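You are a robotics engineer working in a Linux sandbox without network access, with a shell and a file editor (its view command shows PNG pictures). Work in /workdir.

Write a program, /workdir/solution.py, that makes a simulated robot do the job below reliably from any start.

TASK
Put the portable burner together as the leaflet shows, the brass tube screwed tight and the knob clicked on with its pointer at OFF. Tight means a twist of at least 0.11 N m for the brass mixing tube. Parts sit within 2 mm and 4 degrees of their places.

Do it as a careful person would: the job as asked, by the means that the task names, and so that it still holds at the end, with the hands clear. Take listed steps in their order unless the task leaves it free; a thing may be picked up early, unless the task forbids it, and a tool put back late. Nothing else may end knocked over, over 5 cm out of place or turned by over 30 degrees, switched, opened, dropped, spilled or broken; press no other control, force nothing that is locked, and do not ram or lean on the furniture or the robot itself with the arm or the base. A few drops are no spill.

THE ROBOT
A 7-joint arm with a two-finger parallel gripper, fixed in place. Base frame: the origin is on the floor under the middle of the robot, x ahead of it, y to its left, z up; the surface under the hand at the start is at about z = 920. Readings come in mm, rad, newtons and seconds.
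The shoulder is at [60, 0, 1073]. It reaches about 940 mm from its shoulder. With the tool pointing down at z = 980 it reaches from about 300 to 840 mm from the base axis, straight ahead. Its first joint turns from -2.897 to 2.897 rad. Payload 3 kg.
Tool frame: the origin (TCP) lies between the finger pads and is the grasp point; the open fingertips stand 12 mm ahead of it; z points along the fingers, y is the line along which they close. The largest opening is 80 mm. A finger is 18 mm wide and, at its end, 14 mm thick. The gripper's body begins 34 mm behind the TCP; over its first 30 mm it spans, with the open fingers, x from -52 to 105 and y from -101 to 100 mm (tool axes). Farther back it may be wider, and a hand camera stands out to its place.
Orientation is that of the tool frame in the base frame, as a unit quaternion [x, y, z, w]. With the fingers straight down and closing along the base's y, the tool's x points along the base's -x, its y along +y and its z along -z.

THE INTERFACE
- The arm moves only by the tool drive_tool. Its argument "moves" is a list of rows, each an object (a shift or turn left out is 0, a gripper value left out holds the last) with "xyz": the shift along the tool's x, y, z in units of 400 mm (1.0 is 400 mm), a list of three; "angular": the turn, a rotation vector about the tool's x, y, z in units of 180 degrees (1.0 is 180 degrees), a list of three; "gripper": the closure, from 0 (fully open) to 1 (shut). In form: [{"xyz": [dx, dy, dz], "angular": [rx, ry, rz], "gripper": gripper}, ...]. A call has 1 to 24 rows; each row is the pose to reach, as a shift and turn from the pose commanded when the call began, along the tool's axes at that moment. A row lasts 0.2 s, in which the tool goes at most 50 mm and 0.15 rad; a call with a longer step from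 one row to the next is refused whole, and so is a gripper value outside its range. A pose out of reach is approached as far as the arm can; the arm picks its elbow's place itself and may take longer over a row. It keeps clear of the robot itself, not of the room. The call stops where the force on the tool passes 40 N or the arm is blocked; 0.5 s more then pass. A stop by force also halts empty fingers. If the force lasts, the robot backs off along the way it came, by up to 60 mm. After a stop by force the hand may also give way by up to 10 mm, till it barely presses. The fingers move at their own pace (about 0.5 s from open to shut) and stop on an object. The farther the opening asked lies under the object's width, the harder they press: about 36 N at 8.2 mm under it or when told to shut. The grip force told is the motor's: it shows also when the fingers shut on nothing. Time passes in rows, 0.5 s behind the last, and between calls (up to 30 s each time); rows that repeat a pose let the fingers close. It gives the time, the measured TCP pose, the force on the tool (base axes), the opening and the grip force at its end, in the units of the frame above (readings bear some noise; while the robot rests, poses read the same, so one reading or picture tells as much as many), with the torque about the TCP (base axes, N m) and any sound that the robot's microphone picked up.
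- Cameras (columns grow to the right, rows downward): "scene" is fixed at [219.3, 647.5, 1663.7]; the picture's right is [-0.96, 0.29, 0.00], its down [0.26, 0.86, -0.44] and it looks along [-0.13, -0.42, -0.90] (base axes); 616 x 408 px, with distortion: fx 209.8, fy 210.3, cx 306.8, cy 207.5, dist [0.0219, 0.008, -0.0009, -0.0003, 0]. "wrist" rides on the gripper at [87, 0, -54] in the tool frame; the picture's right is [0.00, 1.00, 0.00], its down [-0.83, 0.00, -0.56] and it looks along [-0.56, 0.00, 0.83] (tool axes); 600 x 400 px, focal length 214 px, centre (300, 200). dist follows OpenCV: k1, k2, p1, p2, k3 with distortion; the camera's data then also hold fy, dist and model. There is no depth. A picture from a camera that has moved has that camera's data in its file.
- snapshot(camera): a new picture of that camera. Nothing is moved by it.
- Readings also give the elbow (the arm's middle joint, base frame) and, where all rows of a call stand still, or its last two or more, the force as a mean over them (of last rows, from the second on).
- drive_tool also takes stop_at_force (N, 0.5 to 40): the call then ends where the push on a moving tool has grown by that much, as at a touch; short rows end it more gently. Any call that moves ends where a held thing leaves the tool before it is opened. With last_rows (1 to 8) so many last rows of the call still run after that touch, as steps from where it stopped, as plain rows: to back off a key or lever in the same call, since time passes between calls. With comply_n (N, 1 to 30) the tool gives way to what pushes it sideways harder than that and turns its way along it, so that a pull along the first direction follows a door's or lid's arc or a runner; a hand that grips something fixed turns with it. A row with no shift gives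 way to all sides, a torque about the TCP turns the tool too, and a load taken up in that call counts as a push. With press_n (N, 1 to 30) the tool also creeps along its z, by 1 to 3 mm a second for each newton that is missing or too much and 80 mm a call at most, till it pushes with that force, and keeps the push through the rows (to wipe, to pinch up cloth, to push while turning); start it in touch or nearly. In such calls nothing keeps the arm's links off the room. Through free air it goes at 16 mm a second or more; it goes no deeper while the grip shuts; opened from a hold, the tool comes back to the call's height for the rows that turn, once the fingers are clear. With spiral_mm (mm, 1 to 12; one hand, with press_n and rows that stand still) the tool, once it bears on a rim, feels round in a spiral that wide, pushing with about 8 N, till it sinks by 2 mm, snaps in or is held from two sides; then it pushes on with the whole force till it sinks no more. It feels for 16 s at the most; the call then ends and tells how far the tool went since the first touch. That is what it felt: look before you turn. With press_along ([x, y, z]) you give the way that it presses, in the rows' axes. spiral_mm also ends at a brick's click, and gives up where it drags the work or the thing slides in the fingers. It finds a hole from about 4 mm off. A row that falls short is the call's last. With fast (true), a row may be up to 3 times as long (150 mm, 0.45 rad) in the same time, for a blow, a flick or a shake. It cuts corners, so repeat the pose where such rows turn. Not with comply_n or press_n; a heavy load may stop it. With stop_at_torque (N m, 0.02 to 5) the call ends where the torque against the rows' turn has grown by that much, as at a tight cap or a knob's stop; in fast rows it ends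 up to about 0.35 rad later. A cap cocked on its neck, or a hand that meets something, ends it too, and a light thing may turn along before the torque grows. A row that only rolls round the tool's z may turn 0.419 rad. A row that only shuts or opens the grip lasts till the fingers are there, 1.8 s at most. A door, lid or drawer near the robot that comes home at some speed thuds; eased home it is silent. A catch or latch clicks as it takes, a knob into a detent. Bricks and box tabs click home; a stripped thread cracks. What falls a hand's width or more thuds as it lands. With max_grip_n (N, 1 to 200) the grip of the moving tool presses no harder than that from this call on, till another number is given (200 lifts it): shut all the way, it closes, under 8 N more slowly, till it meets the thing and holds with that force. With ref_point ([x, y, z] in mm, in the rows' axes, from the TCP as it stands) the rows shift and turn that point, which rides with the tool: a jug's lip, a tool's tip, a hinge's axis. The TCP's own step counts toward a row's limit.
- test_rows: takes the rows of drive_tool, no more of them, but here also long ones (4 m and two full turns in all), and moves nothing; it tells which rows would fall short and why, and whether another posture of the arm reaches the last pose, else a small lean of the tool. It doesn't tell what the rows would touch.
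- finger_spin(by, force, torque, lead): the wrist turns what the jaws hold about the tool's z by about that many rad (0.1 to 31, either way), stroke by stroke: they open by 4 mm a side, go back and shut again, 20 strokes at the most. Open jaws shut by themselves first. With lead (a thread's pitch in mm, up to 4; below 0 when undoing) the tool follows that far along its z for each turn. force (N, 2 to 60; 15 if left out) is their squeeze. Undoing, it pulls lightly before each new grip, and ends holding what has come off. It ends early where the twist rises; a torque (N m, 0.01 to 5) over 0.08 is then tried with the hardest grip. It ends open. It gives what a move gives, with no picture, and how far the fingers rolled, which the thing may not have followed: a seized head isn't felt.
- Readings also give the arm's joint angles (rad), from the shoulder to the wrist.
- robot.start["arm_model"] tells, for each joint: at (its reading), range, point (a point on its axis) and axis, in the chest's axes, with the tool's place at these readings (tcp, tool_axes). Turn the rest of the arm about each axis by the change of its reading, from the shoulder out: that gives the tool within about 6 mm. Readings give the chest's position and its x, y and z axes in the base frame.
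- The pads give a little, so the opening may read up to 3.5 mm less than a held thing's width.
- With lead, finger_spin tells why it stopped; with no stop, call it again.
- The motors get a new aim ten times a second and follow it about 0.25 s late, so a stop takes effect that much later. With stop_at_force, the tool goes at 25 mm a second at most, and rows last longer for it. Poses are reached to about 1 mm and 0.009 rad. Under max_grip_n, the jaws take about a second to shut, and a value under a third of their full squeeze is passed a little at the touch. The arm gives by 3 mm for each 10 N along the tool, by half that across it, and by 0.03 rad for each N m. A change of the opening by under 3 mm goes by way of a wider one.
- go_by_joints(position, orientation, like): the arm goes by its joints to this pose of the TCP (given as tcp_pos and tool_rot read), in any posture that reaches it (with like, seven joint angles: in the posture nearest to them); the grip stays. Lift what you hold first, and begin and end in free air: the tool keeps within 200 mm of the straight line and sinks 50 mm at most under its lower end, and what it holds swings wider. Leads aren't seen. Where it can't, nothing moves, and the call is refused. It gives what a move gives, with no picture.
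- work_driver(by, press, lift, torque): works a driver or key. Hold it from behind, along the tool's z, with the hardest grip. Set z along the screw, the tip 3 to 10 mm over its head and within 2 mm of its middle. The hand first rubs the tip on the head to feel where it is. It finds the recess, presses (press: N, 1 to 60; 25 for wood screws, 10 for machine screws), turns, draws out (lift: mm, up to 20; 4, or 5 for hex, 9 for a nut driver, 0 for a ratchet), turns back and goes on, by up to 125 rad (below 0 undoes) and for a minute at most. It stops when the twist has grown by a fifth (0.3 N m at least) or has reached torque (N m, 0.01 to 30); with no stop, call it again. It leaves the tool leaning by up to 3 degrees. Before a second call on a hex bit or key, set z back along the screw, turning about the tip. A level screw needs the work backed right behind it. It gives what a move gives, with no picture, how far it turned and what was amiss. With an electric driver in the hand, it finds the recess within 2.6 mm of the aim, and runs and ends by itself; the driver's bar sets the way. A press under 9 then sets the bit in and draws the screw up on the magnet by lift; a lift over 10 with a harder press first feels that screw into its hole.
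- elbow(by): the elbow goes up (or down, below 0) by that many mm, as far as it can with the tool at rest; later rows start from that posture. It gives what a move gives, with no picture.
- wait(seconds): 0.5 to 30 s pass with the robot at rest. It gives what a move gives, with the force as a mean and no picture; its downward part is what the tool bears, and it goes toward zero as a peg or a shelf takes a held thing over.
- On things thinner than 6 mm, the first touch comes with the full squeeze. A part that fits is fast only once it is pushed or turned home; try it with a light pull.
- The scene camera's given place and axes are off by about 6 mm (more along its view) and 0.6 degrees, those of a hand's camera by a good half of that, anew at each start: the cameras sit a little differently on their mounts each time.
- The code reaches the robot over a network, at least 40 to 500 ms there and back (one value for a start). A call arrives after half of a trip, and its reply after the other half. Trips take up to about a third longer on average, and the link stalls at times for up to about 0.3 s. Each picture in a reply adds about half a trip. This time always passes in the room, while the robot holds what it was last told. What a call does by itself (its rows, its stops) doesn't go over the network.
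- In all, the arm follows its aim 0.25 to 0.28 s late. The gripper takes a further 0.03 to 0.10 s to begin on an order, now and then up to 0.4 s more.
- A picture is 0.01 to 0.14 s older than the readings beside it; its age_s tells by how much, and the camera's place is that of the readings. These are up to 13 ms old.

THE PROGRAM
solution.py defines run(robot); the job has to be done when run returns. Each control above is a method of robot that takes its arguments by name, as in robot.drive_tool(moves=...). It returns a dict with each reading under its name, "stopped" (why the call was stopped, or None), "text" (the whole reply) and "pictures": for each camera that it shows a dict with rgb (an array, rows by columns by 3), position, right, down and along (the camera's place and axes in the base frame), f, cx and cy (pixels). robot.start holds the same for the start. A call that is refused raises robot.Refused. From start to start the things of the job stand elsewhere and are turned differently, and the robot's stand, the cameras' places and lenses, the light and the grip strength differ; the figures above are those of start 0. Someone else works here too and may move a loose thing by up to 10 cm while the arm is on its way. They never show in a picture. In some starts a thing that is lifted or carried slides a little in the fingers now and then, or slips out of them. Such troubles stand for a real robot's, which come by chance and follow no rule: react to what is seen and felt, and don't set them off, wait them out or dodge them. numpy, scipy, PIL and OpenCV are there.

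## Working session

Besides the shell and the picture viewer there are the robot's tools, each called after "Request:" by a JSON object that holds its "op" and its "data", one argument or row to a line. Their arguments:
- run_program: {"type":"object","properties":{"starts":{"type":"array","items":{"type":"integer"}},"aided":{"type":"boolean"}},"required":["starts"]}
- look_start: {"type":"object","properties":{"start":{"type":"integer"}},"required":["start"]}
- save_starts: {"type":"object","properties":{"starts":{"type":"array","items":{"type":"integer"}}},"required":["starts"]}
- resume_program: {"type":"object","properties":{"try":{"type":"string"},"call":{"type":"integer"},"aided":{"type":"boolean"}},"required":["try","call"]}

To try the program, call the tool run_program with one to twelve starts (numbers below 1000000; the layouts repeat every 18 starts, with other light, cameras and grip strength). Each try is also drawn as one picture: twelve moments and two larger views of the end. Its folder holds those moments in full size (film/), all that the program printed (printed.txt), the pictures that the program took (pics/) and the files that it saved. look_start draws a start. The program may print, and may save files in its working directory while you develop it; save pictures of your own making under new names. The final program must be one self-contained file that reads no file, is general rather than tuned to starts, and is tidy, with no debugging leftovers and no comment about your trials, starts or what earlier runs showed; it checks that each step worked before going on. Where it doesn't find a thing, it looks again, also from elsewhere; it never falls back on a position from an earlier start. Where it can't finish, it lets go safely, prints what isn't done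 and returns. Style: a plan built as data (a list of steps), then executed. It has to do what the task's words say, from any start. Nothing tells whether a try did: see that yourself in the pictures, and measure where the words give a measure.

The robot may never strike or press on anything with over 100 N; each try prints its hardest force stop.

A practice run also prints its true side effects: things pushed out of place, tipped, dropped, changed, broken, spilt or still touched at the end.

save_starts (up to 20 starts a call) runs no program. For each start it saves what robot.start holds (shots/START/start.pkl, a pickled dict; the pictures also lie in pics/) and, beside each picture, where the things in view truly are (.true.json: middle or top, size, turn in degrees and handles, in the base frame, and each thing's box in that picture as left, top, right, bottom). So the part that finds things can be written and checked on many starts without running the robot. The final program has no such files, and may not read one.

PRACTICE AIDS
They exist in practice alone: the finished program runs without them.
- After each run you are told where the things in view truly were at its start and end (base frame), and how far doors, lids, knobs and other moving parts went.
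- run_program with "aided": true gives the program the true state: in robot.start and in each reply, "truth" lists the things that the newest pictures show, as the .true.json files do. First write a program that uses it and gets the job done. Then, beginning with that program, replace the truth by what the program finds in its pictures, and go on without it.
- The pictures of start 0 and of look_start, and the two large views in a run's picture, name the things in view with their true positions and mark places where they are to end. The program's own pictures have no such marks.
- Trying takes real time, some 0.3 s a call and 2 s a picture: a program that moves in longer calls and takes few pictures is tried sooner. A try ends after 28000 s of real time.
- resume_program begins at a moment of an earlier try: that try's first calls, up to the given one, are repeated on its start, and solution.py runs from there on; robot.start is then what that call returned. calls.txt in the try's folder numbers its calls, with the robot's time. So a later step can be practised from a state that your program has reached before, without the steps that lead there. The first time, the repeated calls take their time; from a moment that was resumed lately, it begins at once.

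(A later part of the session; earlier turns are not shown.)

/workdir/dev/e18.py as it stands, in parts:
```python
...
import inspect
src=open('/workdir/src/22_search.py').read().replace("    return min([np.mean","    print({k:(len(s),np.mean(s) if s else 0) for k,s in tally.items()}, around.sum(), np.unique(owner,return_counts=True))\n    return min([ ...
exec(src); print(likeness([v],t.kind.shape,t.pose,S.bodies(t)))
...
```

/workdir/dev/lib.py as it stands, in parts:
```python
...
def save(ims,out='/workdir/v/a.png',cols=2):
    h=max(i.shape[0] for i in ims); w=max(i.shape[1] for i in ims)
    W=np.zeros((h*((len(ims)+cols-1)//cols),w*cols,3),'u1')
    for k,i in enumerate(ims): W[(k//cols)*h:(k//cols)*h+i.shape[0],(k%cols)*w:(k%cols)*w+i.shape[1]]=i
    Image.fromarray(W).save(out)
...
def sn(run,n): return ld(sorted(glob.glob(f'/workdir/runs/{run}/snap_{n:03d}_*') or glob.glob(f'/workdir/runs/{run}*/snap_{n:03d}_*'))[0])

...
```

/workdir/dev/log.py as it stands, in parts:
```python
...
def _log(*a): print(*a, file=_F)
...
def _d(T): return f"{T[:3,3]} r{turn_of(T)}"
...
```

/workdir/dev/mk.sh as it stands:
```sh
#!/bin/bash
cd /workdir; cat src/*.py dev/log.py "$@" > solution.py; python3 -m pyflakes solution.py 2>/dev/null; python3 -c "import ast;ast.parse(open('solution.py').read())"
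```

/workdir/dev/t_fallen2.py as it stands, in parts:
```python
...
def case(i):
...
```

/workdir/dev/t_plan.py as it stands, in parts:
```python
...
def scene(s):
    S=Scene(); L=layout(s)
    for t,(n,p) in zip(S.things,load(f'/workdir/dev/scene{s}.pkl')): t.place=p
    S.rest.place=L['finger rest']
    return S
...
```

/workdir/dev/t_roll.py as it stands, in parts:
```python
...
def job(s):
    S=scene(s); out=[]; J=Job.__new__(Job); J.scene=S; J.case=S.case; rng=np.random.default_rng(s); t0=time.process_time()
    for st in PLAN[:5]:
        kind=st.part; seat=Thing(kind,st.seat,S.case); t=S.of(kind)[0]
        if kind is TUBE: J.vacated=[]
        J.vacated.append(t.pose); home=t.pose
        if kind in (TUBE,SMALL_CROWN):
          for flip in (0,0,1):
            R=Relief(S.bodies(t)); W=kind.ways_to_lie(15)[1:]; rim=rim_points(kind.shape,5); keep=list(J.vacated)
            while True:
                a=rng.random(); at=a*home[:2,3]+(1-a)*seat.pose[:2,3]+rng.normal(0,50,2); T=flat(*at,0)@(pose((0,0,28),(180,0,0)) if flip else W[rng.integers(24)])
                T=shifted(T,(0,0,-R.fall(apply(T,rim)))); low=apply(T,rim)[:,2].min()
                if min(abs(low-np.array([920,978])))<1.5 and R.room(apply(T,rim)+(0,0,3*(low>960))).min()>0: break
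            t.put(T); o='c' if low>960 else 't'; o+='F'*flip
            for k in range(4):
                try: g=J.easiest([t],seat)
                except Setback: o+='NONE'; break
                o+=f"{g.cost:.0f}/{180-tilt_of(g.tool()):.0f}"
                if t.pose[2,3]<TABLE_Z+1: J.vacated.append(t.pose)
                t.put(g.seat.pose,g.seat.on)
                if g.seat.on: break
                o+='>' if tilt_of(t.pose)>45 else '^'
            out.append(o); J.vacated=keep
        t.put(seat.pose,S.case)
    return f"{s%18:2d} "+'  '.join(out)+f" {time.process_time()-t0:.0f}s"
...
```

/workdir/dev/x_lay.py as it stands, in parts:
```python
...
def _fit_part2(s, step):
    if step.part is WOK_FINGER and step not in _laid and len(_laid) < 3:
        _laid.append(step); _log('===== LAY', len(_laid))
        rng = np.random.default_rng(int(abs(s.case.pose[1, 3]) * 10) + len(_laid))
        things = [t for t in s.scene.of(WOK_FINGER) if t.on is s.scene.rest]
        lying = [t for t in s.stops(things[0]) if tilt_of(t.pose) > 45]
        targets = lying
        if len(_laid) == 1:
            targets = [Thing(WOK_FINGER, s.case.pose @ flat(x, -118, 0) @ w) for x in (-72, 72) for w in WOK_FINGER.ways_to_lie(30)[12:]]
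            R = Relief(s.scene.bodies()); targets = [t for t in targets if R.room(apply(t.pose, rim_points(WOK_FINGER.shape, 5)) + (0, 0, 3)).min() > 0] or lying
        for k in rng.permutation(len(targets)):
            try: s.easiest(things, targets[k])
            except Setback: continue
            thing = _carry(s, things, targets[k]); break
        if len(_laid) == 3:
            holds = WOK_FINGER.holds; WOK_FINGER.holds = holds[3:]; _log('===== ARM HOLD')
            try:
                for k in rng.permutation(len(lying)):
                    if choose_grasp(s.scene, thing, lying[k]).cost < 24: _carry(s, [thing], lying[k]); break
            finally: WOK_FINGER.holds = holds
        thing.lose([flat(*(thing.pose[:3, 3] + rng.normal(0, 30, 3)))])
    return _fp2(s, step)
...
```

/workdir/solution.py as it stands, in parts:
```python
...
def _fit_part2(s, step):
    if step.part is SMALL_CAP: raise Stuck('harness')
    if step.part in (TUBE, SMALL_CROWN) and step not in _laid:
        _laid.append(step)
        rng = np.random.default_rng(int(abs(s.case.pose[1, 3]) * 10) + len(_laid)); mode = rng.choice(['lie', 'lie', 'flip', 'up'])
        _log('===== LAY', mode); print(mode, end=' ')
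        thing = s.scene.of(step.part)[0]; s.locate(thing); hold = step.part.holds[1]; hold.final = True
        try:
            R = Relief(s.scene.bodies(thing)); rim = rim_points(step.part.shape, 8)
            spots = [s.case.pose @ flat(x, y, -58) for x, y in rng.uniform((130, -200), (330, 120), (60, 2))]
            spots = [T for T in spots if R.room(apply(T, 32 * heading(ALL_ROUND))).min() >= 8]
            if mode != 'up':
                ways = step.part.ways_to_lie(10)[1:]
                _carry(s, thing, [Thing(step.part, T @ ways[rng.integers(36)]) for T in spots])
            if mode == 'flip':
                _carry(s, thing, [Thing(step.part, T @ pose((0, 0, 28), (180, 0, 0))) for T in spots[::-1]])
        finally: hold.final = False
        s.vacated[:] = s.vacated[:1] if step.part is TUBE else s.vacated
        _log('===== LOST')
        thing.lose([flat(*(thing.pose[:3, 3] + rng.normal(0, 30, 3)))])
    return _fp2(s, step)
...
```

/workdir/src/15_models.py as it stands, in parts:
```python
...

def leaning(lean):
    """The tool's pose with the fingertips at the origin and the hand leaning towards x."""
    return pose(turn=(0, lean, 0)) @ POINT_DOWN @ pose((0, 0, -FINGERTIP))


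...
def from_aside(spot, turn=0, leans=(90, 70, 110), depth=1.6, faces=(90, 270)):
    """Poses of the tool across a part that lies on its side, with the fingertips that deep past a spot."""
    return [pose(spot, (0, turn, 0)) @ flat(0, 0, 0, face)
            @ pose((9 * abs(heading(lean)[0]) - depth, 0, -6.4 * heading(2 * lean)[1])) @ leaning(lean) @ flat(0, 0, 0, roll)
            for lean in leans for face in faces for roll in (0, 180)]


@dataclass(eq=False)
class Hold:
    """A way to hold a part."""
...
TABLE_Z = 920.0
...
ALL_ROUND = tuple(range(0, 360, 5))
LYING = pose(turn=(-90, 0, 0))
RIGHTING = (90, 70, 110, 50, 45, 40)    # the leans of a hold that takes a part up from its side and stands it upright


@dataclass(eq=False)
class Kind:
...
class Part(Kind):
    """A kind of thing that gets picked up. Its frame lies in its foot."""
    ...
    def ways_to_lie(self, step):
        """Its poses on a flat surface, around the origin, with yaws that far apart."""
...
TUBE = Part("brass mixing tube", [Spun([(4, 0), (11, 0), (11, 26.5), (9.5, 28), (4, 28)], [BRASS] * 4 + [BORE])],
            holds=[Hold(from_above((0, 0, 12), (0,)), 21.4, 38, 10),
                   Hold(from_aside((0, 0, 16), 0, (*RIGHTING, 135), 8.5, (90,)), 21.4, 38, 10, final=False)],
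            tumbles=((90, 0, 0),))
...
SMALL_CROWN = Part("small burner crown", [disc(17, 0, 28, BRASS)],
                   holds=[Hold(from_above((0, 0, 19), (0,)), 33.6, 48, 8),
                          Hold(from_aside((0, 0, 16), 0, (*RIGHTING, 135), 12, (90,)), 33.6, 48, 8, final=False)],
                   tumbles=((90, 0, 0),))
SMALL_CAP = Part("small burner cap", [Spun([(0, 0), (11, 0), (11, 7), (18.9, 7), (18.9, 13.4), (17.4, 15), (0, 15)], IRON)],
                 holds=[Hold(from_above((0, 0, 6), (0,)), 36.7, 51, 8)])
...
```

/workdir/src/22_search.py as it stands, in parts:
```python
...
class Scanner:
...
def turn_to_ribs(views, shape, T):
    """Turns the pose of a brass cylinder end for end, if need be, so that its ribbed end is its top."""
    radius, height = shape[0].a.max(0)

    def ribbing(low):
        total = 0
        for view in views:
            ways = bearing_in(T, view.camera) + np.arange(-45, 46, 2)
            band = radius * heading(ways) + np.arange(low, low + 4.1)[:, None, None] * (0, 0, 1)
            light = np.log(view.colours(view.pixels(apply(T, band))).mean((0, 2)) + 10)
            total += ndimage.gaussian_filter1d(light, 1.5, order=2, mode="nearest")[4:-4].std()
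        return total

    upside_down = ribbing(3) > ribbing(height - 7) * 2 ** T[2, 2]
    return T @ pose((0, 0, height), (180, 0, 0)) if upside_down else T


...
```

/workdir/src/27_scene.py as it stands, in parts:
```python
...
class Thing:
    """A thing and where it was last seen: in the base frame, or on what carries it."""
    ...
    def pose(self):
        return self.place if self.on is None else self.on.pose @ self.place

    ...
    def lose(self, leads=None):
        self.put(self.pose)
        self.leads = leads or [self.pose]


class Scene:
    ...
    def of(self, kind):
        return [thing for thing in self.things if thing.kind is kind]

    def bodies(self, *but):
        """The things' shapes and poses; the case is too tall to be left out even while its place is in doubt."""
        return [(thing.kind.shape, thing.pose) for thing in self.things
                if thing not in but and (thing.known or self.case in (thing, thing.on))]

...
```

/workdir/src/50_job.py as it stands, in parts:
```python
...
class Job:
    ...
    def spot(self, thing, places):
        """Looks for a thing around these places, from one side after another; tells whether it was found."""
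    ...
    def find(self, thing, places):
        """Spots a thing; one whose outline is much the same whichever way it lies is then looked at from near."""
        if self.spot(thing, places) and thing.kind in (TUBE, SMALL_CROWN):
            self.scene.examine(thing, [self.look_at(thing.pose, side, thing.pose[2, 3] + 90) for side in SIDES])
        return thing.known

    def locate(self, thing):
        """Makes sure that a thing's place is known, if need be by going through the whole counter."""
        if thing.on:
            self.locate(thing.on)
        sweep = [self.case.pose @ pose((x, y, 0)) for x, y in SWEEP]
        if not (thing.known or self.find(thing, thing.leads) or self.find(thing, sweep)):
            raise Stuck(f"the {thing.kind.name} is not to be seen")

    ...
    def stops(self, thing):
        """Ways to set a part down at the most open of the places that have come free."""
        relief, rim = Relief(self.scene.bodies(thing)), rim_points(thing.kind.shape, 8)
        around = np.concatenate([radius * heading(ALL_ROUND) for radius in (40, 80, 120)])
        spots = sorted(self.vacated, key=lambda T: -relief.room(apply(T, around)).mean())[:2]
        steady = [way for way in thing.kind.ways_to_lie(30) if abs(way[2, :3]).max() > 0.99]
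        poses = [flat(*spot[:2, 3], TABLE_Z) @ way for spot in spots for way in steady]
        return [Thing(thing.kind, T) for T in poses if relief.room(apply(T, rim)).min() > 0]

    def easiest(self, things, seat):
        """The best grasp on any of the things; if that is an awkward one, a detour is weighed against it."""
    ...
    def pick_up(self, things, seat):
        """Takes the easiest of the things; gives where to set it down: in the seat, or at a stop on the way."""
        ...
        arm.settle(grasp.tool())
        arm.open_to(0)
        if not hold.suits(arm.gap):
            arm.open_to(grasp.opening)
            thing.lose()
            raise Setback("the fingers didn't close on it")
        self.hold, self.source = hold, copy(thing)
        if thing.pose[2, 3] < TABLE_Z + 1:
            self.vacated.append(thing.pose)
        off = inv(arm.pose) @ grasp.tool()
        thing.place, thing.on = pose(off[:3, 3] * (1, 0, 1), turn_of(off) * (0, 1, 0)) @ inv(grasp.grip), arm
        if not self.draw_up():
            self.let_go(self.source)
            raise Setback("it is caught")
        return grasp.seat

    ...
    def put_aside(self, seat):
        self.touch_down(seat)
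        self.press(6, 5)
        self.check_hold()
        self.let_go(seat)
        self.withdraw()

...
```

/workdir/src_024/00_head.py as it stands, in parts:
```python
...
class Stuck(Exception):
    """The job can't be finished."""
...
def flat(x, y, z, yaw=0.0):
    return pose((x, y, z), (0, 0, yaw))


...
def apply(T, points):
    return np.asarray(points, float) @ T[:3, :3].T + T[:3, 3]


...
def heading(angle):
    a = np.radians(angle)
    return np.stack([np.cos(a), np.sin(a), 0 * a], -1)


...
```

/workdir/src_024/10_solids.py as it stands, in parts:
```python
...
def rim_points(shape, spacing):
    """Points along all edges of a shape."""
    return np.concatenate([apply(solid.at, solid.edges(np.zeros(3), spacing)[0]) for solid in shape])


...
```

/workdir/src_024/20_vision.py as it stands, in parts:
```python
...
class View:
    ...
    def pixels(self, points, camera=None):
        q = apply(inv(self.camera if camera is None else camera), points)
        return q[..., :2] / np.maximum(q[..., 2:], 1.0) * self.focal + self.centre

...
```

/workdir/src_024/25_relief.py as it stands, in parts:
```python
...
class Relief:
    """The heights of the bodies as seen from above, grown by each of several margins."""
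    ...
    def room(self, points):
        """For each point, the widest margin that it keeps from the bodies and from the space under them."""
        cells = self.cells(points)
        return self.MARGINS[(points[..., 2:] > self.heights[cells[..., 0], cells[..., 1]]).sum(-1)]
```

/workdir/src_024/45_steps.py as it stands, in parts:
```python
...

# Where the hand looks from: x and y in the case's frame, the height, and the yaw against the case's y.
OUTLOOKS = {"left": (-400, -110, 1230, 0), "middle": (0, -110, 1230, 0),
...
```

```bash
cd /workdir && export OMP_NUM_THREADS=1 OPENBLAS_NUM_THREADS=1; python - <<'E'
def sub(f, a, b):
    s=open(f).read(); assert s.count(a)==1,(f,a,s.count(a)); open(f,'w').write(s.replace(a,b))
f='src/50_job.py'
sub(f,'''        spots = sorted(self.vacated, key=lambda T: -relief.room(apply(T, around)).mean())[:2]
        steady = [way for way in thing.kind.ways_to_lie(30) if abs(way[2, :3]).max() > 0.99]
        poses = [flat(*spot[:2, 3], TABLE_Z) @ way for spot in spots for way in steady]
        return [Thing(thing.kind, T) for T in poses if relief.room(apply(T, rim)).min() > 0]
''','''        spots = sorted(self.vacated, key=lambda T: -relief.room(apply(T, around)).mean())[:2]
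        spots += [self.case.pose @ ledge for ledge in LEDGES if thing.kind in CYLINDERS]
        poses = [spot @ way for spot in spots for way in thing.kind.ways_to_lie(30) if abs(way[2, :3]).max() > 0.99]
        return [Thing(thing.kind, T) for T in poses if relief.room(apply(T, rim) + (0, 0, 3)).min() > 0]
''')
sub(f,'''            self.vacated.append(thing.pose)''','''            self.vacated.append(flat(*thing.pose[:2, 3], TABLE_Z))''')
sub(f,'''thing.kind in (TUBE, SMALL_CROWN):''','''thing.kind in CYLINDERS:''')
f='src/15_models.py'
sub(f,'''SMALL_CAP = Part(''','''CYLINDERS = (TUBE, SMALL_CROWN)
SMALL_CAP = Part(''')
f='src/45_steps.py'
s=open(f).read()
s=s.replace('''# Where the hand looks from''','''# Free places on the case, at whose edge the hand has room to lean over and stand a cylinder up.
LEDGES = [flat(x, -124, 0) for x in (-75, 75)]

# Where the hand looks from''')
open(f,'w').write(s)
E
sed -i 's/J.vacated.append(t.pose)/J.vacated.append(flat(*t.pose[:2,3],920))/g' dev/t_roll.py dev/t_plan.py; timeout 570 python dev/t_roll.py 18 19 20 23 28 29
```

```text
 0 cNONE  tNONE  tFNONE  t73/5>51/50^8/0  t64/40^8/0  tFNONE 54s
 1 c101/40^25/10  c91/40^25/10  cFNONE  tNONE  t85/20>62/40^9/5  tFNONE 66s
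 2 c91/40^24/0  c115/22>76/45^24/10  cFNONE  t81/5>53/50^8/0  tNONE  cFNONE 63s
 5 c80/42^24/0  tNONE  cFNONE  t86/21>51/50^8/0  tNONE  tFNONE 56s
10 t96/0>75/40^24/0  cNONE  tFNONE  t60/40^8/0  tNONE  tFNONE 56s
11 cNONE  c78/45^23/10  tFNONE  c85/0>61/45^8/0  tNONE  tFNONE 54s
```

```bash
cd /workdir && export OMP_NUM_THREADS=1 OPENBLAS_NUM_THREADS=1; python - <<'E'
def sub(f, a, b):
    s=open(f).read(); assert s.count(a)==1,(f,a,s.count(a)); open(f,'w').write(s.replace(a,b))
f='src/15_models.py'
sub(f,'''@dataclass(eq=False)
class Hold:''','''def for_righting(depth):
    """Poses of the tool across a cylinder that lies on its side or stands on its head."""
    return from_aside((0, 0, 16), 0, RIGHTING, depth, (90,)) + from_aside((0, 0, 12), 0, (135,), depth, (90,))


@dataclass(eq=False)
class Hold:''')
sub(f,'''RIGHTING = (90, 70, 110, 50, 45, 40)    # the leans of a hold that takes a part up from its side and stands it upright
''','')
sub(f,'''def leaning(lean):''','''RIGHTING = (90, 70, 110, 50, 45, 40)    # the leans of a hold that takes a part up from its side and stands it upright


def leaning(lean):''')
sub(f,'''from_aside((0, 0, 16), 0, (*RIGHTING, 135), 8.5, (90,))''','for_righting(8.5)')
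sub(f,'''from_aside((0, 0, 16), 0, (*RIGHTING, 135), 12, (90,))''','for_righting(12)')
f='src/22_search.py'
sub(f,'''    upside_down = ribbing(3) > ribbing(height - 7) * 2 ** T[2, 2]''','''    upside_down = ribbing(3) > ribbing(height - 7) * 4 ** T[2, 2]''')
E
cat > dev/x_roll.py <<'E'

_fp2 = Job.fit_part
_laid = []
def _carry(s, thing, target):
    for _ in range(4):
        seat = s.pick_up([thing], target); s.put_aside(seat)
        if np.linalg.norm((seat.pose - target.pose)[:3, 2:]) < 0.1: return
def _fit_part2(s, step):
    if step.part is SMALL_CAP: raise Stuck('harness')
    if step.part in (TUBE, SMALL_CROWN) and step not in _laid:
        _laid.append(step)
        rng = np.random.default_rng(int(abs(s.case.pose[1, 3]) * 10) + len(_laid)); mode = rng.choice(['lie', 'lie', 'flip'])
        _log('===== LAY', mode); print(mode, end=' ')
        thing = s.scene.of(step.part)[0]; s.locate(thing); hold = step.part.holds[1]; hold.final = True
        try:
            R = Relief(s.scene.bodies(thing)); rim = rim_points(step.part.shape, 8)
            spots = [s.case.pose @ flat(x, y, -58) for x, y in rng.uniform((130, -260), (330, 120), (200, 2))]
            spots = [T for T in spots if R.room(apply(T, np.concatenate([r * heading(ALL_ROUND) for r in (10, 30, 50)]))).min() >= 8]
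            ways = step.part.ways_to_lie(10)[1:]
            targets = [Thing(step.part, T @ ways[rng.integers(36)]) for T in spots] if mode == 'lie' else [Thing(step.part, s.case.pose @ T @ pose((0, 0, 28), (180, 0, 0))) for T in LEDGES]
            for target in targets[:4]:
                try: s.easiest([thing], target)
                except Setback: continue
                _carry(s, thing, target); break
        finally: hold.final = False
        _log('===== LOST', _d(thing.pose), thing.pose[:3, 2] * 10)
        thing.lose([flat(*(thing.pose[:3, 3] + rng.normal(0, 30, 3)))])
    return _fp2(s, step)
Job.fit_part = _fit_part2
E
dev/mk.sh dev/x_roll.py; timeout 400 python dev/t_roll.py 18 20
```

```text
 0 cNONE  tNONE  tF147/45>88/40^24/0  t73/5>51/50^8/0  t64/40^8/0  tF124/45>74/40^8/0 71s
 2 c91/40^24/0  c115/22>76/45^24/10  cF144/45>76/45^24/10  t81/5>53/50^8/0  tNONE  cF140/45>62/40^8/0 78s
```

Request:
{"op": "run_program", "data": {
  "starts": [0,1,2,10,11,13],
  "aided": true
}}

```text
start 0: the program ran to its end; ended at 185 s after 52 calls; force stops 0; side effects: none; picture: runs/026_start0/film.png
truly, at the start (base frame, mm): portable burner case middle [542.0, -50.0, 957.0], turned -83.0 degrees; drip ring middle [543.0, 207.0, 928.0], turned -84.0 degrees; large burner crown middle [496.0, 376.0, 932.0], turned 84.0 degrees; cap ring middle [495.0, 557.0, 927.0], turned 71.0 degrees; small burner crown middle [437.0, -436.0, 934.0], turned 0.0 degrees; small burner cap middle [457.0, -278.0, 927.0], turned -173.0 degrees; wok support finger middle [641.0, -287.0, 974.0], turned 91.0 degrees; wok support finger middle [695.0, -286.0, 974.0], turned 91.0 degrees; wok support finger middle [643.0, -398.0, 974.0], turned -89.0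 degrees; wok support finger middle [697.0, -397.0, 974.0], turned -89.0 degrees; brass mixing tube middle [566.0, -389.0, 934.0], turned -72.0 degrees; gas knob middle [505.0, -366.0, 931.0], turned -157.0 degrees; finger rest middle [669.0, -342.0, 932.0], turned -89.0 degrees
truly, at the end (base frame, mm): portable burner case middle [542.0, -50.0, 957.0], turned -83.0 degrees; drip ring middle [543.0, 207.0, 928.0], turned -84.0 degrees; large burner crown middle [496.0, 376.0, 932.0], turned 84.0 degrees; cap ring middle [495.0, 557.0, 927.0], turned 71.0 degrees; small burner crown middle [437.0, -436.0, 934.0], turned 0.0 degrees; small burner cap middle [457.0, -278.0, 927.0], turned -173.0 degrees; wok support finger middle [641.0, -287.0, 974.0], turned 91.0 degrees; wok support finger middle [695.0, -286.0, 974.0], turned 91.0 degrees; wok support finger middle [643.0, -398.0, 974.0], turned -89.0 degrees; wok support finger middle [697.0, -397.0, 974.0], turned -89.0 degrees; brass mixing tube middle [454.0, -139.0, 989.0], turned 156.0 degrees; gas knob middle [505.0, -366.0, 931.0], turned -157.0 degrees; finger rest middle [669.0, -342.0, 932.0], turned -89.0 degrees
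lie Trying again: there is no room for the hand.
Trying again: there is no room for the hand.
Trying again: there is no room for the hand.
Trying again: there is no room for the hand.
Trying again: there is no room for the hand.
Trying again: there is no room for the hand.
Trying again: there is no room for the hand.
Trying again: there is no room for the hand.
Stopped: too many attempts have failed. Not fitted: brass mixing tube, drip ring, large burner crown, cap ring, small burner crown, small burner cap, wok support finger, wok support finger, wok support finger, wok support finger, gas knob.

start 1: the program ran to its end; ended at 219 s after 71 calls; force stops 0; side effects: none; picture: runs/026_start1/film.png
truly, at the start (base frame, mm): portable burner case middle [438.0, 34.0, 957.0], turned -92.0 degrees; drip ring middle [419.0, 264.0, 928.0], turned -80.0 degrees; large burner crown middle [428.0, 441.0, 932.0], turned 70.0 degrees; cap ring middle [431.0, 574.0, 927.0], turned 6.0 degrees; small burner crown middle [446.0, -144.0, 934.0], turned 121.0 degrees; small burner cap middle [351.0, -272.0, 927.0], turned -118.0 degrees; wok support finger middle [511.0, -173.0, 974.0], turned 90.0 degrees; wok support finger middle [565.0, -173.0, 974.0], turned 90.0 degrees; wok support finger middle [511.0, -284.0, 974.0], turned -90.0 degrees; wok support finger middle [565.0, -284.0, 974.0], turned -90.0 degrees; brass mixing tube middle [361.0, -135.0, 934.0], turned 93.0 degrees; gas knob middle [451.0, -230.0, 931.0], turned -62.0 degrees; finger rest middle [538.0, -229.0, 932.0], turned -90.0 degrees; portable burner leaflet middle [779.0, -136.0, 1053.0], turned -103.0 degrees
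truly, at the end (base frame, mm): portable burner case middle [438.0, 34.0, 957.0], turned -92.0 degrees; drip ring middle [419.0, 264.0, 928.0], turned -80.0 degrees; large burner crown middle [428.0, 441.0, 932.0], turned 70.0 degrees; cap ring middle [431.0, 574.0, 927.0], turned 6.0 degrees; small burner crown middle [446.0, -144.0, 934.0], turned 121.0 degrees; small burner cap middle [351.0, -272.0, 927.0], turned -118.0 degrees; wok support finger middle [511.0, -173.0, 974.0], turned 90.0 degrees; wok support finger middle [565.0, -173.0, 974.0], turned 90.0 degrees; wok support finger middle [511.0, -284.0, 974.0], turned -90.0 degrees; wok support finger middle [565.0, -284.0, 974.0], turned -90.0 degrees; brass mixing tube middle [274.0, -229.0, 931.0], turned -121.0 degrees; gas knob middle [451.0, -230.0, 931.0], turned -62.0 degrees; finger rest middle [538.0, -229.0, 932.0], turned -90.0 degrees
lie Trying again: there is no room for the hand.
Trying again: there is no room for the hand.
Trying again: there is no room for the hand.
Trying again: there is no room for the hand.
Trying again: there is no room for the hand.
Trying again: there is no room for the hand.
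Trying again: there is no room for the hand.
Trying again: there is no room for the hand.
Stopped: too many attempts have failed. Not fitted: brass mixing tube, drip ring, large burner crown, cap ring, small burner crown, small burner cap, wok support finger, wok support finger, wok support finger, wok support finger, gas knob.

start 2: the program ran to its end; ended at 2168 s after 248 calls; force stops 0; side effects: none; picture: runs/026_start2/film.png
truly, at the start (base frame, mm): portable burner case middle [505.0, 52.0, 957.0], turned -85.0 degrees; drip ring middle [437.0, 278.0, 928.0], turned -88.0 degrees; large burner crown middle [437.0, 434.0, 932.0], turned -76.0 degrees; cap ring middle [429.0, 580.0, 927.0], turned 100.0 degrees; small burner crown middle [745.0, -241.0, 934.0], turned -150.0 degrees; small burner cap middle [376.0, -228.0, 927.0], turned 143.0 degrees; wok support finger middle [556.0, -194.0, 974.0], turned 98.0 degrees; wok support finger middle [610.0, -187.0, 974.0], turned 98.0 degrees; wok support finger middle [571.0, -304.0, 974.0], turned -82.0 degrees; wok support finger middle [625.0, -297.0, 974.0], turned -82.0 degrees; brass mixing tube middle [440.0, -134.0, 934.0], turned -80.0 degrees; gas knob middle [491.0, -243.0, 931.0], turned 166.0 degrees; finger rest middle [591.0, -245.0, 932.0], turned -82.0 degrees
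truly, at the end (base frame, mm): portable burner case middle [505.0, 52.0, 957.0], turned -85.0 degrees; drip ring middle [437.0, 278.0, 928.0], turned -88.0 degrees; large burner crown middle [437.0, 434.0, 932.0], turned -76.0 degrees; cap ring middle [429.0, 580.0, 927.0], turned 100.0 degrees; small burner crown middle [745.0, -241.0, 934.0], turned -150.0 degrees; small burner cap middle [376.0, -228.0, 927.0], turned 143.0 degrees; wok support finger middle [556.0, -194.0, 974.0], turned 98.0 degrees; wok support finger middle [610.0, -187.0, 974.0], turned 98.0 degrees; wok support finger middle [571.0, -304.0, 974.0], turned -82.0 degrees; wok support finger middle [625.0, -297.0, 974.0], turned -82.0 degrees; brass mixing tube middle [524.0, 53.0, 996.0], turned -13.0 degrees; gas knob middle [491.0, -243.0, 931.0], turned 166.0 degrees; finger rest middle [591.0, -245.0, 932.0], turned -82.0 degrees; portable burner leaflet middle [903.0, -124.0, 1053.0], turned -90.0 degrees
flip Trying again: it doesn't get tight.
Trying again: it doesn't get tight.
Trying again: it doesn't get tight.
Trying again: it doesn't get tight.
Trying again: it doesn't get tight.
Trying again: it doesn't get tight.
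Trying again: it doesn't get tight.
Trying again: it doesn't get tight.
Stopped: too many attempts have failed. Not fitted: brass mixing tube, drip ring, large burner crown, cap ring, small burner crown, small burner cap, wok support finger, wok support finger, wok support finger, wok support finger, gas knob.

start 10: the program ran to its end; ended at 192 s after 53 calls; force stops 0; side effects: none; picture: runs/026_start10/film.png
truly, at the start (base frame, mm): portable burner case middle [436.0, 386.0, 957.0], turned -45.0 degrees; drip ring middle [199.0, 468.0, 928.0], turned -46.0 degrees; large burner crown middle [100.0, 627.0, 932.0], turned 157.0 degrees; cap ring middle [-8.0, 748.0, 927.0], turned 44.0 degrees; small burner crown middle [562.0, 86.0, 934.0], turned 90.0 degrees; small burner cap middle [688.0, 60.0, 927.0], turned 122.0 degrees; wok support finger middle [630.0, 302.0, 974.0], turned 106.0 degrees; wok support finger middle [682.0, 317.0, 974.0], turned 106.0 degrees; wok support finger middle [661.0, 195.0, 974.0], turned -74.0 degrees; wok support finger middle [713.0, 210.0, 974.0], turned -74.0 degrees; brass mixing tube middle [574.0, 172.0, 934.0], turned 26.0 degrees; gas knob middle [619.0, 48.0, 931.0], turned 134.0 degrees
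truly, at the end (base frame, mm): portable burner case middle [436.0, 386.0, 957.0], turned -45.0 degrees; drip ring middle [199.0, 468.0, 928.0], turned -46.0 degrees; large burner crown middle [100.0, 627.0, 932.0], turned 157.0 degrees; cap ring middle [-8.0, 748.0, 927.0], turned 44.0 degrees; small burner crown middle [562.0, 86.0, 934.0], turned 90.0 degrees; small burner cap middle [688.0, 60.0, 927.0], turned 122.0 degrees; wok support finger middle [630.0, 302.0, 974.0], turned 106.0 degrees; wok support finger middle [682.0, 317.0, 974.0], turned 106.0 degrees; wok support finger middle [661.0, 195.0, 974.0], turned -74.0 degrees; wok support finger middle [713.0, 210.0, 974.0], turned -74.0 degrees; brass mixing tube middle [418.0, 260.0, 989.0], turned 45.0 degrees; gas knob middle [619.0, 48.0, 931.0], turned 134.0 degrees; finger rest middle [671.0, 256.0, 932.0], turned -74.0 degrees; portable burner leaflet middle [771.0, 467.0, 1053.0], turned -47.0 degrees
flip Trying again: the fingers met something.
Trying again: there is no room for the hand.
Trying again: there is no room for the hand.
Trying again: there is no room for the hand.
Trying again: there is no room for the hand.
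Trying again: there is no room for the hand.
Trying again: there is no room for the hand.
Trying again: there is no room for the hand.
Stopped: too many attempts have failed. Not fitted: brass mixing tube, drip ring, large burner crown, cap ring, small burner crown, small burner cap, wok support finger, wok support finger, wok support finger, wok support finger, gas knob.

start 11: the program ran to its end; ended at 318 s after 111 calls; force stops 0; side effects: wb tube on the floor; picture: runs/026_start11/film.png
truly, at the start (base frame, mm): portable burner case middle [501.0, 0.0, 957.0], turned -90.0 degrees; drip ring middle [431.0, 254.0, 928.0], turned -90.0 degrees; large burner crown middle [489.0, 402.0, 932.0], turned 4.0 degrees; cap ring middle [434.0, 540.0, 927.0], turned 141.0 degrees; small burner crown middle [484.0, -322.0, 934.0], turned 34.0 degrees; small burner cap middle [484.0, -173.0, 927.0], turned 5.0 degrees; wok support finger middle [624.0, -188.0, 974.0], turned 79.0 degrees; wok support finger middle [677.0, -198.0, 974.0], turned 79.0 degrees; wok support finger middle [603.0, -296.0, 974.0], turned -101.0 degrees; wok support finger middle [655.0, -307.0, 974.0], turned -101.0 degrees; brass mixing tube middle [384.0, -173.0, 934.0], turned -104.0 degrees; gas knob middle [441.0, -257.0, 931.0], turned -73.0 degrees; finger rest middle [640.0, -247.0, 932.0], turned -101.0 degrees
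truly, at the end (base frame, mm): portable burner case middle [501.0, 0.0, 957.0], turned -90.0 degrees; drip ring middle [431.0, 254.0, 928.0], turned -90.0 degrees; large burner crown middle [489.0, 402.0, 932.0], turned 4.0 degrees; cap ring middle [434.0, 540.0, 927.0], turned 141.0 degrees; small burner crown middle [484.0, -322.0, 934.0], turned 34.0 degrees; small burner cap middle [484.0, -173.0, 927.0], turned 5.0 degrees; wok support finger middle [624.0, -188.0, 974.0], turned 79.0 degrees; wok support finger middle [677.0, -198.0, 974.0], turned 79.0 degrees; wok support finger middle [603.0, -296.0, 974.0], turned -101.0 degrees; wok support finger middle [655.0, -307.0, 974.0], turned -101.0 degrees; gas knob middle [441.0, -257.0, 931.0], turned -73.0 degrees; middle pan support middle [804.0, 595.0, 951.0], turned -90.0 degrees
lie Stopped: the brass mixing tube is not to be seen. Not fitted: brass mixing tube, drip ring, large burner crown, cap ring, small burner crown, small burner cap, wok support finger, wok support finger, wok support finger, wok support finger, gas knob.

start 13: the program ran to its end; ended at 759 s after 323 calls; force stops 0; side effects: none; picture: runs/026_start13/film.png
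truly, at the start (base frame, mm): portable burner case middle [587.0, -11.0, 957.0], turned -94.0 degrees; drip ring middle [482.0, 244.0, 928.0], turned -1.0 degrees; large burner crown middle [501.0, 409.0, 932.0], turned -124.0 degrees; cap ring middle [478.0, 618.0, 927.0], turned -96.0 degrees; small burner crown middle [702.0, -263.0, 934.0], turned 26.0 degrees; small burner cap middle [687.0, -404.0, 927.0], turned -33.0 degrees; wok support finger middle [541.0, -209.0, 974.0], turned 94.0 degrees; wok support finger middle [594.0, -204.0, 974.0], turned 94.0 degrees; wok support finger middle [549.0, -319.0, 974.0], turned -86.0 degrees; wok support finger middle [603.0, -315.0, 974.0], turned -86.0 degrees; brass mixing tube middle [429.0, -180.0, 934.0], turned -112.0 degrees; gas knob middle [461.0, -333.0, 931.0], turned -125.0 degrees; finger rest middle [572.0, -262.0, 932.0], turned -86.0 degrees
truly, at the end (base frame, mm): portable burner case middle [587.0, -10.0, 957.0], turned -94.0 degrees; drip ring middle [607.0, -12.0, 986.0], turned -20.0 degrees; large burner crown middle [606.0, -12.0, 994.0], turned -167.0 degrees; cap ring middle [605.0, -11.0, 1007.0], turned -152.0 degrees; small burner crown middle [606.0, -11.0, 1012.0], turned -1.0 degrees; small burner cap middle [687.0, -404.0, 927.0], turned -33.0 degrees; wok support finger middle [541.0, -209.0, 974.0], turned 94.0 degrees; wok support finger middle [594.0, -204.0, 974.0], turned 94.0 degrees; wok support finger middle [549.0, -319.0, 974.0], turned -86.0 degrees; wok support finger middle [603.0, -315.0, 974.0], turned -86.0 degrees; brass mixing tube middle [606.0, -11.0, 996.0], turned -67.0 degrees; gas knob middle [461.0, -333.0, 931.0], turned -125.0 degrees; finger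 rest middle [572.0, -262.0, 932.0], turned -86.0 degrees; portable burner leaflet middle [943.0, -220.0, 1053.0], turned -108.0 degrees
lie lie Stopped: harness. Not fitted: small burner cap, wok support finger, wok support finger, wok support finger, wok support finger, gas knob.
```

```bash
cd /workdir; for s in 0 1 2 10 11 13; do echo "--- $s"; grep "LAY\|LOST\|EXAMINE\|SETBACK\|FALLEN\|grasp cost\|MOVED \(brass\|small burner crown\)" runs/026_start$s/log.txt | cut -c1-190 | uniq | head -$([ $s = 13 ] && echo 40 || echo 13); done
```

```text
--- 0
===== LAY lie
    grasp cost 98.2 lean 40 wrist 169 width 21.4 stop cpu 35
    MOVED brass mixing tube [445.0, -136.0, 1027.0] -> [454.0, -139.0, 989.0] yaw 156.0 156.0 tilt 90
    FALLEN brass mixing tube True tilts 1 [ 448.9 -151.4  987.7] r[ 20.2 112.  114.2] TRUE-me [  5.1  12.4 -13.7] yaw -1 tilt 90 cpu 46
    EXAMINE brass mixing tube mid [ 454.6 -138.5  988.1] axis [-3.5 -9.4 -0.3] share 0.74/205 [([454.0, -139.0, 989.0], 90, 156.0)]
SETBACK ('there is no room for the hand',)
--- 1
===== LAY lie
    grasp cost 85.9 lean 40 wrist -76 width 21.4 stop cpu 33
    MOVED brass mixing tube [336.0, 112.0, 1029.0] -> [335.0, 112.0, 989.0] yaw -150.0 -151.0 tilt 90
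    grasp cost 29.3 lean 20 wrist -84 width 21.4 stop cpu 39
===== LOST [ 286.9 -236.6  931. ] r[ 51.3 -91.8 -91.8] [-8.5  5.2  0. ]
    MOVED brass mixing tube [274.0, -228.0, 971.0] -> [274.0, -229.0, 931.0] yaw -122.0 -121.0 tilt 90
    FALLEN brass mixing tube True tilts 1 [ 262.7 -224.7  928.6] r[71.5 39.8 65.4] TRUE-me [ 11.3  -4.3 -11.6] yaw 169 tilt 90 cpu 50
    EXAMINE brass mixing tube mid [ 275.6 -230.1  929.1] axis [-8.6  5.1  0. ] share 0.66/224 [([274.0, -229.0, 931.0], 90, -121.0)]
SETBACK ('there is no room for the hand',)
--- 2
===== LAY flip
    grasp cost 113.5 lean 45 wrist -85 width 21.4 stop cpu 36
    MOVED brass mixing tube [409.0, -32.0, 1029.0] -> [405.0, -33.0, 989.0] yaw -175.0 -175.0 tilt 90
    grasp cost 60.8 lean 45 wrist 99 width 21.4 stop cpu 42
===== LOST [ 394.7  117.1 1006. ] r[  46.2 -174.    -0. ] [ -0.  -0. -10.]
    MOVED brass mixing tube [396.0, 117.0, 1032.0] -> [395.0, 117.0, 992.0] yaw 80.0 80.0 tilt 180
    FALLEN brass mixing tube True tilts 1 [395.2 117.6 978.9] r[ 2.5 -0.5  0.9] TRUE-me [-0.2 -0.6 -0.9] yaw 79 tilt 180 cpu 53
    EXAMINE brass mixing tube mid [395.  117.1 992.9] axis [-0.1 -0.4 10. ] share 0.76/233 [([395.0, 117.0, 992.0], 180, 80.0)]
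    grasp cost 22.7 lean 3 wrist 37 width 21.4  cpu 58
SETBACK ("it doesn't get tight",)
    MOVED brass mixing tube [523.0, 53.0, 1034.0] -> [524.0, 54.0, 996.0] yaw 69.0 105.0 tilt 180
    grasp cost 35.0 lean 0 wrist 38 width 21.4  cpu 66
SETBACK ("it doesn't get tight",)
--- 10
===== LAY flip
    grasp cost 111.8 lean 40 wrist 126 width 21.4 stop cpu 36
    MOVED brass mixing tube [416.0, 259.0, 1028.0] -> [418.0, 260.0, 989.0] yaw 45.0 45.0 tilt 90
    grasp cost 60.4 lean 45 wrist 99 width 21.4 stop cpu 43
SETBACK ('the fingers met something',)
    FALLEN brass mixing tube True tilts 1 [427.8 251.5 987.5] r[ 32.7 -98.5 -95.8] TRUE-me [ -9.8   8.5 -14.5] yaw 179 tilt 90 cpu 53
    EXAMINE brass mixing tube mid [417.6 261.2 988.1] axis [ 7.2 -6.9 -0.4] share 0.67/206 [([418.0, 260.0, 989.0], 90, 45.0)]
SETBACK ('there is no room for the hand',)
--- 11
===== LAY lie
    grasp cost 62.7 lean 5 wrist 73 width 21.4 stop cpu 35
    MOVED brass mixing tube [396.0, -77.0, 1032.0] -> [396.0, -75.0, 992.0] yaw -104.0 -104.0 tilt 0
    grasp cost 42.5 lean 50 wrist 84 width 21.4 stop cpu 41
===== LOST [ 301.1 -320.1  931. ] r[69.3 69.3 69.3] [10.  0.  0.]
    MOVED brass mixing tube [316.0, -320.0, 972.0] -> [-679.0, -289.0, 11.0] yaw -89.0 -83.0 tilt 90
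    FALLEN brass mixing tube False tilts 1  cpu 52
    FALLEN brass mixing tube False tilts 16  cpu 74
    FALLEN brass mixing tube False tilts 1  cpu 110
    FALLEN brass mixing tube False tilts 1  cpu 115
    FALLEN brass mixing tube False tilts 1  cpu 121
    FALLEN brass mixing tube False tilts 1  cpu 127
    FALLEN brass mixing tube False tilts 1  cpu 132
--- 13
===== LAY lie
    grasp cost 77.0 lean 40 wrist -87 width 21.4 stop cpu 33
    MOVED brass mixing tube [478.0, -78.0, 1029.0] -> [475.0, -77.0, 989.0] yaw 167.0 176.0 tilt 90
    grasp cost 21.7 lean 0 wrist 97 width 21.4 stop cpu 34
===== LOST [ 388.4 -327.6  931. ] r[ 56.2 -86.6 -86.6] [-9.1  4.1  0. ]
    MOVED brass mixing tube [375.0, -321.0, 971.0] -> [374.0, -322.0, 931.0] yaw 65.0 71.0 tilt 91
    FALLEN brass mixing tube False tilts 1  cpu 45
    FALLEN brass mixing tube True tilts 16 [ 387.9 -327.4  933.2] r[ 61.3 -94.5 -74.2] TRUE-me [-13.9   5.4 -16.2] yaw -178 tilt 91 cpu 71
    EXAMINE brass mixing tube mid [ 374.9 -323.3  930.5] axis [-9.2  3.4 -1.9] share 0.62/186 [([374.0, -322.0, 931.0], 91, 71.0)]
    grasp cost 108.8 lean 9 wrist 26 width 21.4 stop cpu 83
    MOVED brass mixing tube [478.0, -78.0, 1029.0] -> [478.0, -79.0, 989.0] yaw 142.0 176.0 tilt 90
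    grasp cost 76.6 lean 50 wrist 97 width 21.4 stop cpu 90
    MOVED brass mixing tube [430.0, -180.0, 975.0] -> [428.0, -179.0, 934.0] yaw -95.0 -94.0 tilt 0
    grasp cost 21.5 lean 0 wrist 46 width 21.4  cpu 93
    MOVED brass mixing tube [608.0, -13.0, 1036.0] -> [606.0, -12.0, 996.0] yaw -73.0 -67.0 tilt 0
    grasp cost 14.6 lean 0 wrist 39 width 2  cpu 95
    grasp cost 14.0 lean 0 wrist 41 width 20.4  cpu 98
    grasp cost 9.0 lean 0 wrist 38 width 21.2  cpu 101
===== LAY lie
    grasp cost 60.8 lean 45 wrist 93 width 33.6 stop cpu 117
    MOVED small burner crown [489.0, 72.0, 1035.0] -> [487.0, 72.0, 994.0] yaw -155.0 -154.0 tilt 90
    grasp cost 15.8 lean 0 wrist -74 width 33.6 stop cpu 118
===== LOST [ 433.7 -237.1  937. ] r[ 54.5 -92.4 -96.8] [-8.3  5.6  0. ]
    MOVED small burner crown [422.0, -229.0, 975.0] -> [421.0, -230.0, 937.0] yaw -124.0 -124.0 tilt 90
    EXAMINE small burner crown mid [ 421.5 -229.4  937. ] axis [-8.3  5.5 -0. ] share 0.74/251 [([421.0, -230.0, 937.0], 90, -124.0)]
    grasp cost 75.3 lean 5 wrist -1 width 33.6 stop cpu 132
    MOVED small burner crown [487.0, 73.0, 1035.0] -> [487.0, 74.0, 995.0] yaw -154.0 -154.0 tilt 90
    grasp cost 51.5 lean 50 wrist -74 width 33.6 stop cpu 142
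    MOVED small burner crown [500.0, 409.0, 975.0] -> [501.0, 410.0, 934.0] yaw 44.0 44.0 tilt 0
    grasp cost 8.0 lean 0 wrist 42 width 33.6  cpu 144
    MOVED small burner crown [606.0, -12.0, 1053.0] -> [606.0, -11.0, 1012.0] yaw 0.0 -1.0 tilt 0
```

```bash
cd /workdir && export OMP_NUM_THREADS=1 OPENBLAS_NUM_THREADS=1; cat > dev/e34.py <<'E'
exec(open('/workdir/dev/lib.py').read())
ims=[]
for s in (0,1,2,10,13):
    L=open(f'runs/026_start{s}/log.txt').read().split('\n'); looks=[]
    for l in L:
        if ' look look_at<find' in l: looks.append(int(l.split()[0]))
        if 'EXAMINE brass' in l:
            D=[sn(f'026_start{s}',n) for n in looks[-3:]]; V=[d['view'] for d in D]
            mid=np.array(l.split('[')[1].split(']')[0].split(),float); print(s,looks[-3:])
            for v in V:
                p=v.pixels(mid).round().astype(int); im=cv2.getRectSubPix(v.rgb,(64,64),tuple(p.astype(float))); ims.append(cv2.resize((255*(im/255)**.8).astype('u1'),None,fx=4,fy=4,interpolation=cv2.INTER_CUBIC))
            break
save([ims[3*k+j] for j in range(3) for k in range(5)],cols=5)
E
python dev/e34.py
```

```text
0 [47, 49, 51]
1 [62, 66, 70]
2 [62, 64, 66]
10 [48, 50, 52]
13 [65, 69, 73]
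```

View /workdir/v/a.png

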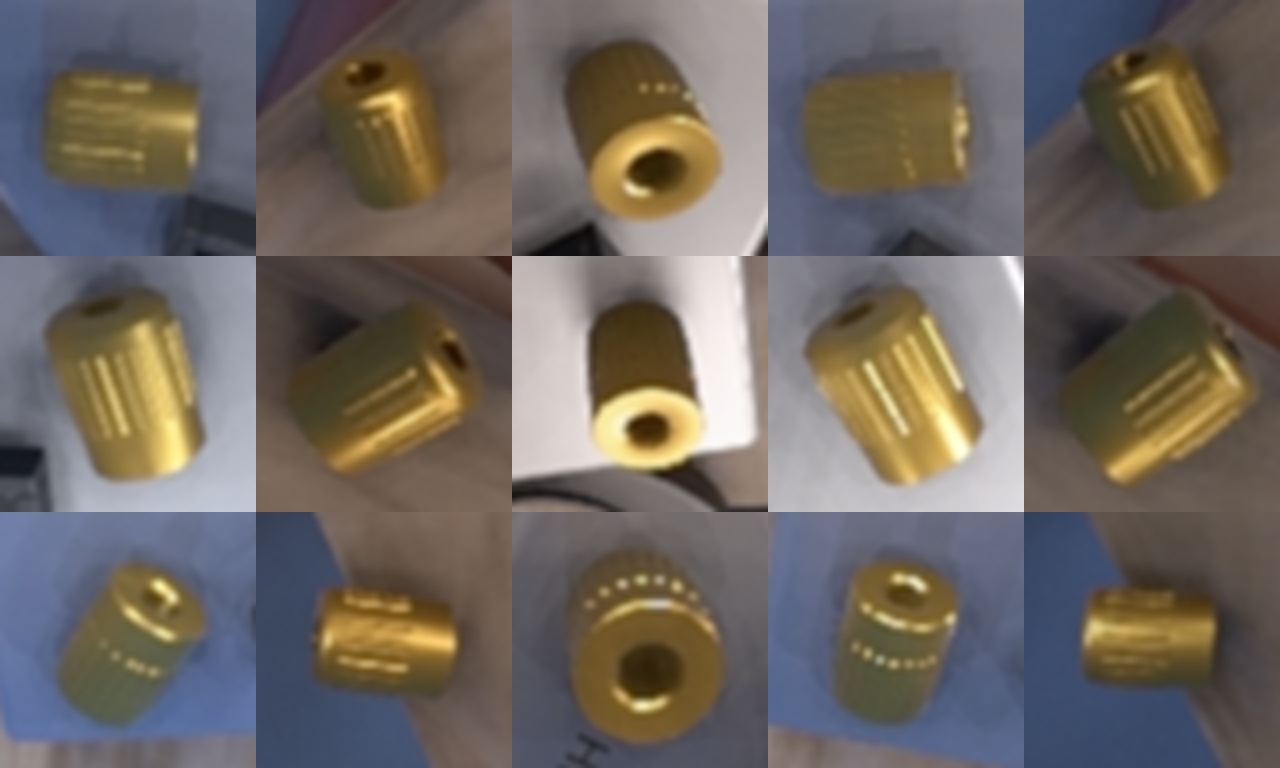

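```bash
cd /workdir && grep -n -B16 -A4 "===== LOST" runs/026_start11/log.txt | cut -c1-210; grep -h "finger " runs/02[045]*/log.txt | grep -c "screw_tight"; grep -h " finger screw_tight" runs/02[045]*/log.txt | cut -c1-330 | head -3;  grep -c " finger screw_tight" runs/02[0245]*/log.txt | cut -d: -f2 | sort | uniq -c
```

```text
66- 39 look pick_up<advance
67-    judge brass mixing tube [396.1 -73.8] moved 1.2 share 0.83/30 TRUE-me [-0.1 -1.2  0. ] yaw -149 tilt 0
68- 40  108.5 drive_ pick_up<advance n5  p=[ 394.2  -79.7 1015.7] F=[ 0.4  1.3 -0.3] gap=31.6 q3=-0.8 
69- 41  110.6 drive_ pick_up<advance n7 {'stop_at_force': 6} p=[393.8 -79.6 996. ] F=[-0.6 -0.6 -0.6] gap=31.6 q3=-0.8 
70- 42  111.7 drive_ open_to<pick_up n1  p=[393.8 -79.7 995.8] F=[ 0.5 -0.3 -0.2] gap=21.5 q3=-0.8 
71- 43  113.7 drive_ draw_up<pick_up n6 {'stop_at_force': 12} p=[ 393.8  -80.  1015.2] F=[-0.6 -1.  -1.4] gap=21.5 q3=-0.8 
72- 44  115.3 drive_ travel<bring_over n3  p=[ 393.   -80.5 1040.8] F=[-0.3 -0.1 -0.5] gap=21.5 q3=-0.7 
73- 45  120.6 drive_ travel<bring_over n23  p=[ 319.2 -318.9 1040.4] F=[ 0.2  0.5 -1.1] gap=21.5 q3=-0.1 
74- 46  122.3 drive_ travel<bring_over n5  p=[ 319.5 -320.2  977.2] F=[ 0.3 -0.2 -0.1] gap=21.5 q3=-0.1 
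75- 47 look bring_over<touch_down
76-    hold [ 9.6  0.  16.3] lean [-44.  -0.] TRUE-me [ 14.5  -0.2 -10.9] yaw -179 tilt 90
77- 48  124.9 drive_ touch_down<put_aside n7 {'stop_at_force': 4} p=[ 318.4 -320.2  955. ] F=[ 0.8  0.1 -0.4] gap=21.5 q3=-0.1 
78- 49  128.1 drive_ touch_down<put_aside n14 {'stop_at_force': 4} p=[ 319.1 -321.1  935.9] F=[0.3 0.2 0.8] gap=21.5 q3=-0.1 stopped in row 12: the force on the tool changed by as much as was asked; the command
79- 50  130.0 drive_ press<put_aside n6 {'press_n': 5} p=[ 319.2 -321.1  935.8] F=[-0.2  0.1  3. ] gap=21.5 q3=-0.1 
80- 51  131.6 drive_ open_to<let_go n1  p=[ 319.2 -321.1  935.8] F=[-0.6  0.7  0.3] gap=31.6 q3=-0.1 heard: thud
81- 52  133.7 drive_ withdraw<put_aside n7  p=[ 318.9 -320.7  973.1] F=[ 0.   0.5 -0.4] gap=31.6 q3=-0.1 heard: thud, thud
82:===== LOST [ 301.1 -320.1  931. ] r[69.3 69.3 69.3] [10.  0.  0.]
83-===== brass mixing tube
84- 53  135.9 drive_ travel<look_at n5  p=[ 317.6 -320.  1041. ] F=[-0.6  0.   0.5] gap=31.6 q3=-0.1 
85- 54  139.4 drive_ travel<look_at n14  p=[ 298.8 -274.7 1150.4] F=[ 0.4 -0.3 -0.5] gap=31.6 q3=-0.1 
86- 55 look look_at<spot
53
 34  195.1 finger screw_tight<fit_part n0 {'by': 22, 'force': 20, 'torque': 0.16, 'lead': 1.0} p=[ 620.2    0.2 1009.7] F=[-0.5 -0.5  0.3] gap=34.1 q3=-1.3 fingers rolled: 18.85 | strokes: 7
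 35  214.8 finger screw_tight<fit_part n0 {'by': 22, 'force': 20, 'torque': 0.16, 'lead': 1.0} p=[ 620.2   -0.  1010.1] F=[0.9 0.3 0.6] gap=32.8 q3=-0.8 fingers rolled: 0.209 | strokes: 2 | stopped: the twist at the wrist rose to the torque asked for
 35  205.3 finger screw_tight<fit_part n0 {'by': 22, 'force': 20, 'torque': 0.16, 'lead': 1.0} p=[ 470.1   -0.3 1006.3] F=[0.7 0.3 0.1] gap=34.0 q3=0.8 fingers rolled: 18.169 | strokes: 8 | stopped: the twist at the wrist rose to the torque asked for
      2 0
      9 1
     33 2
```

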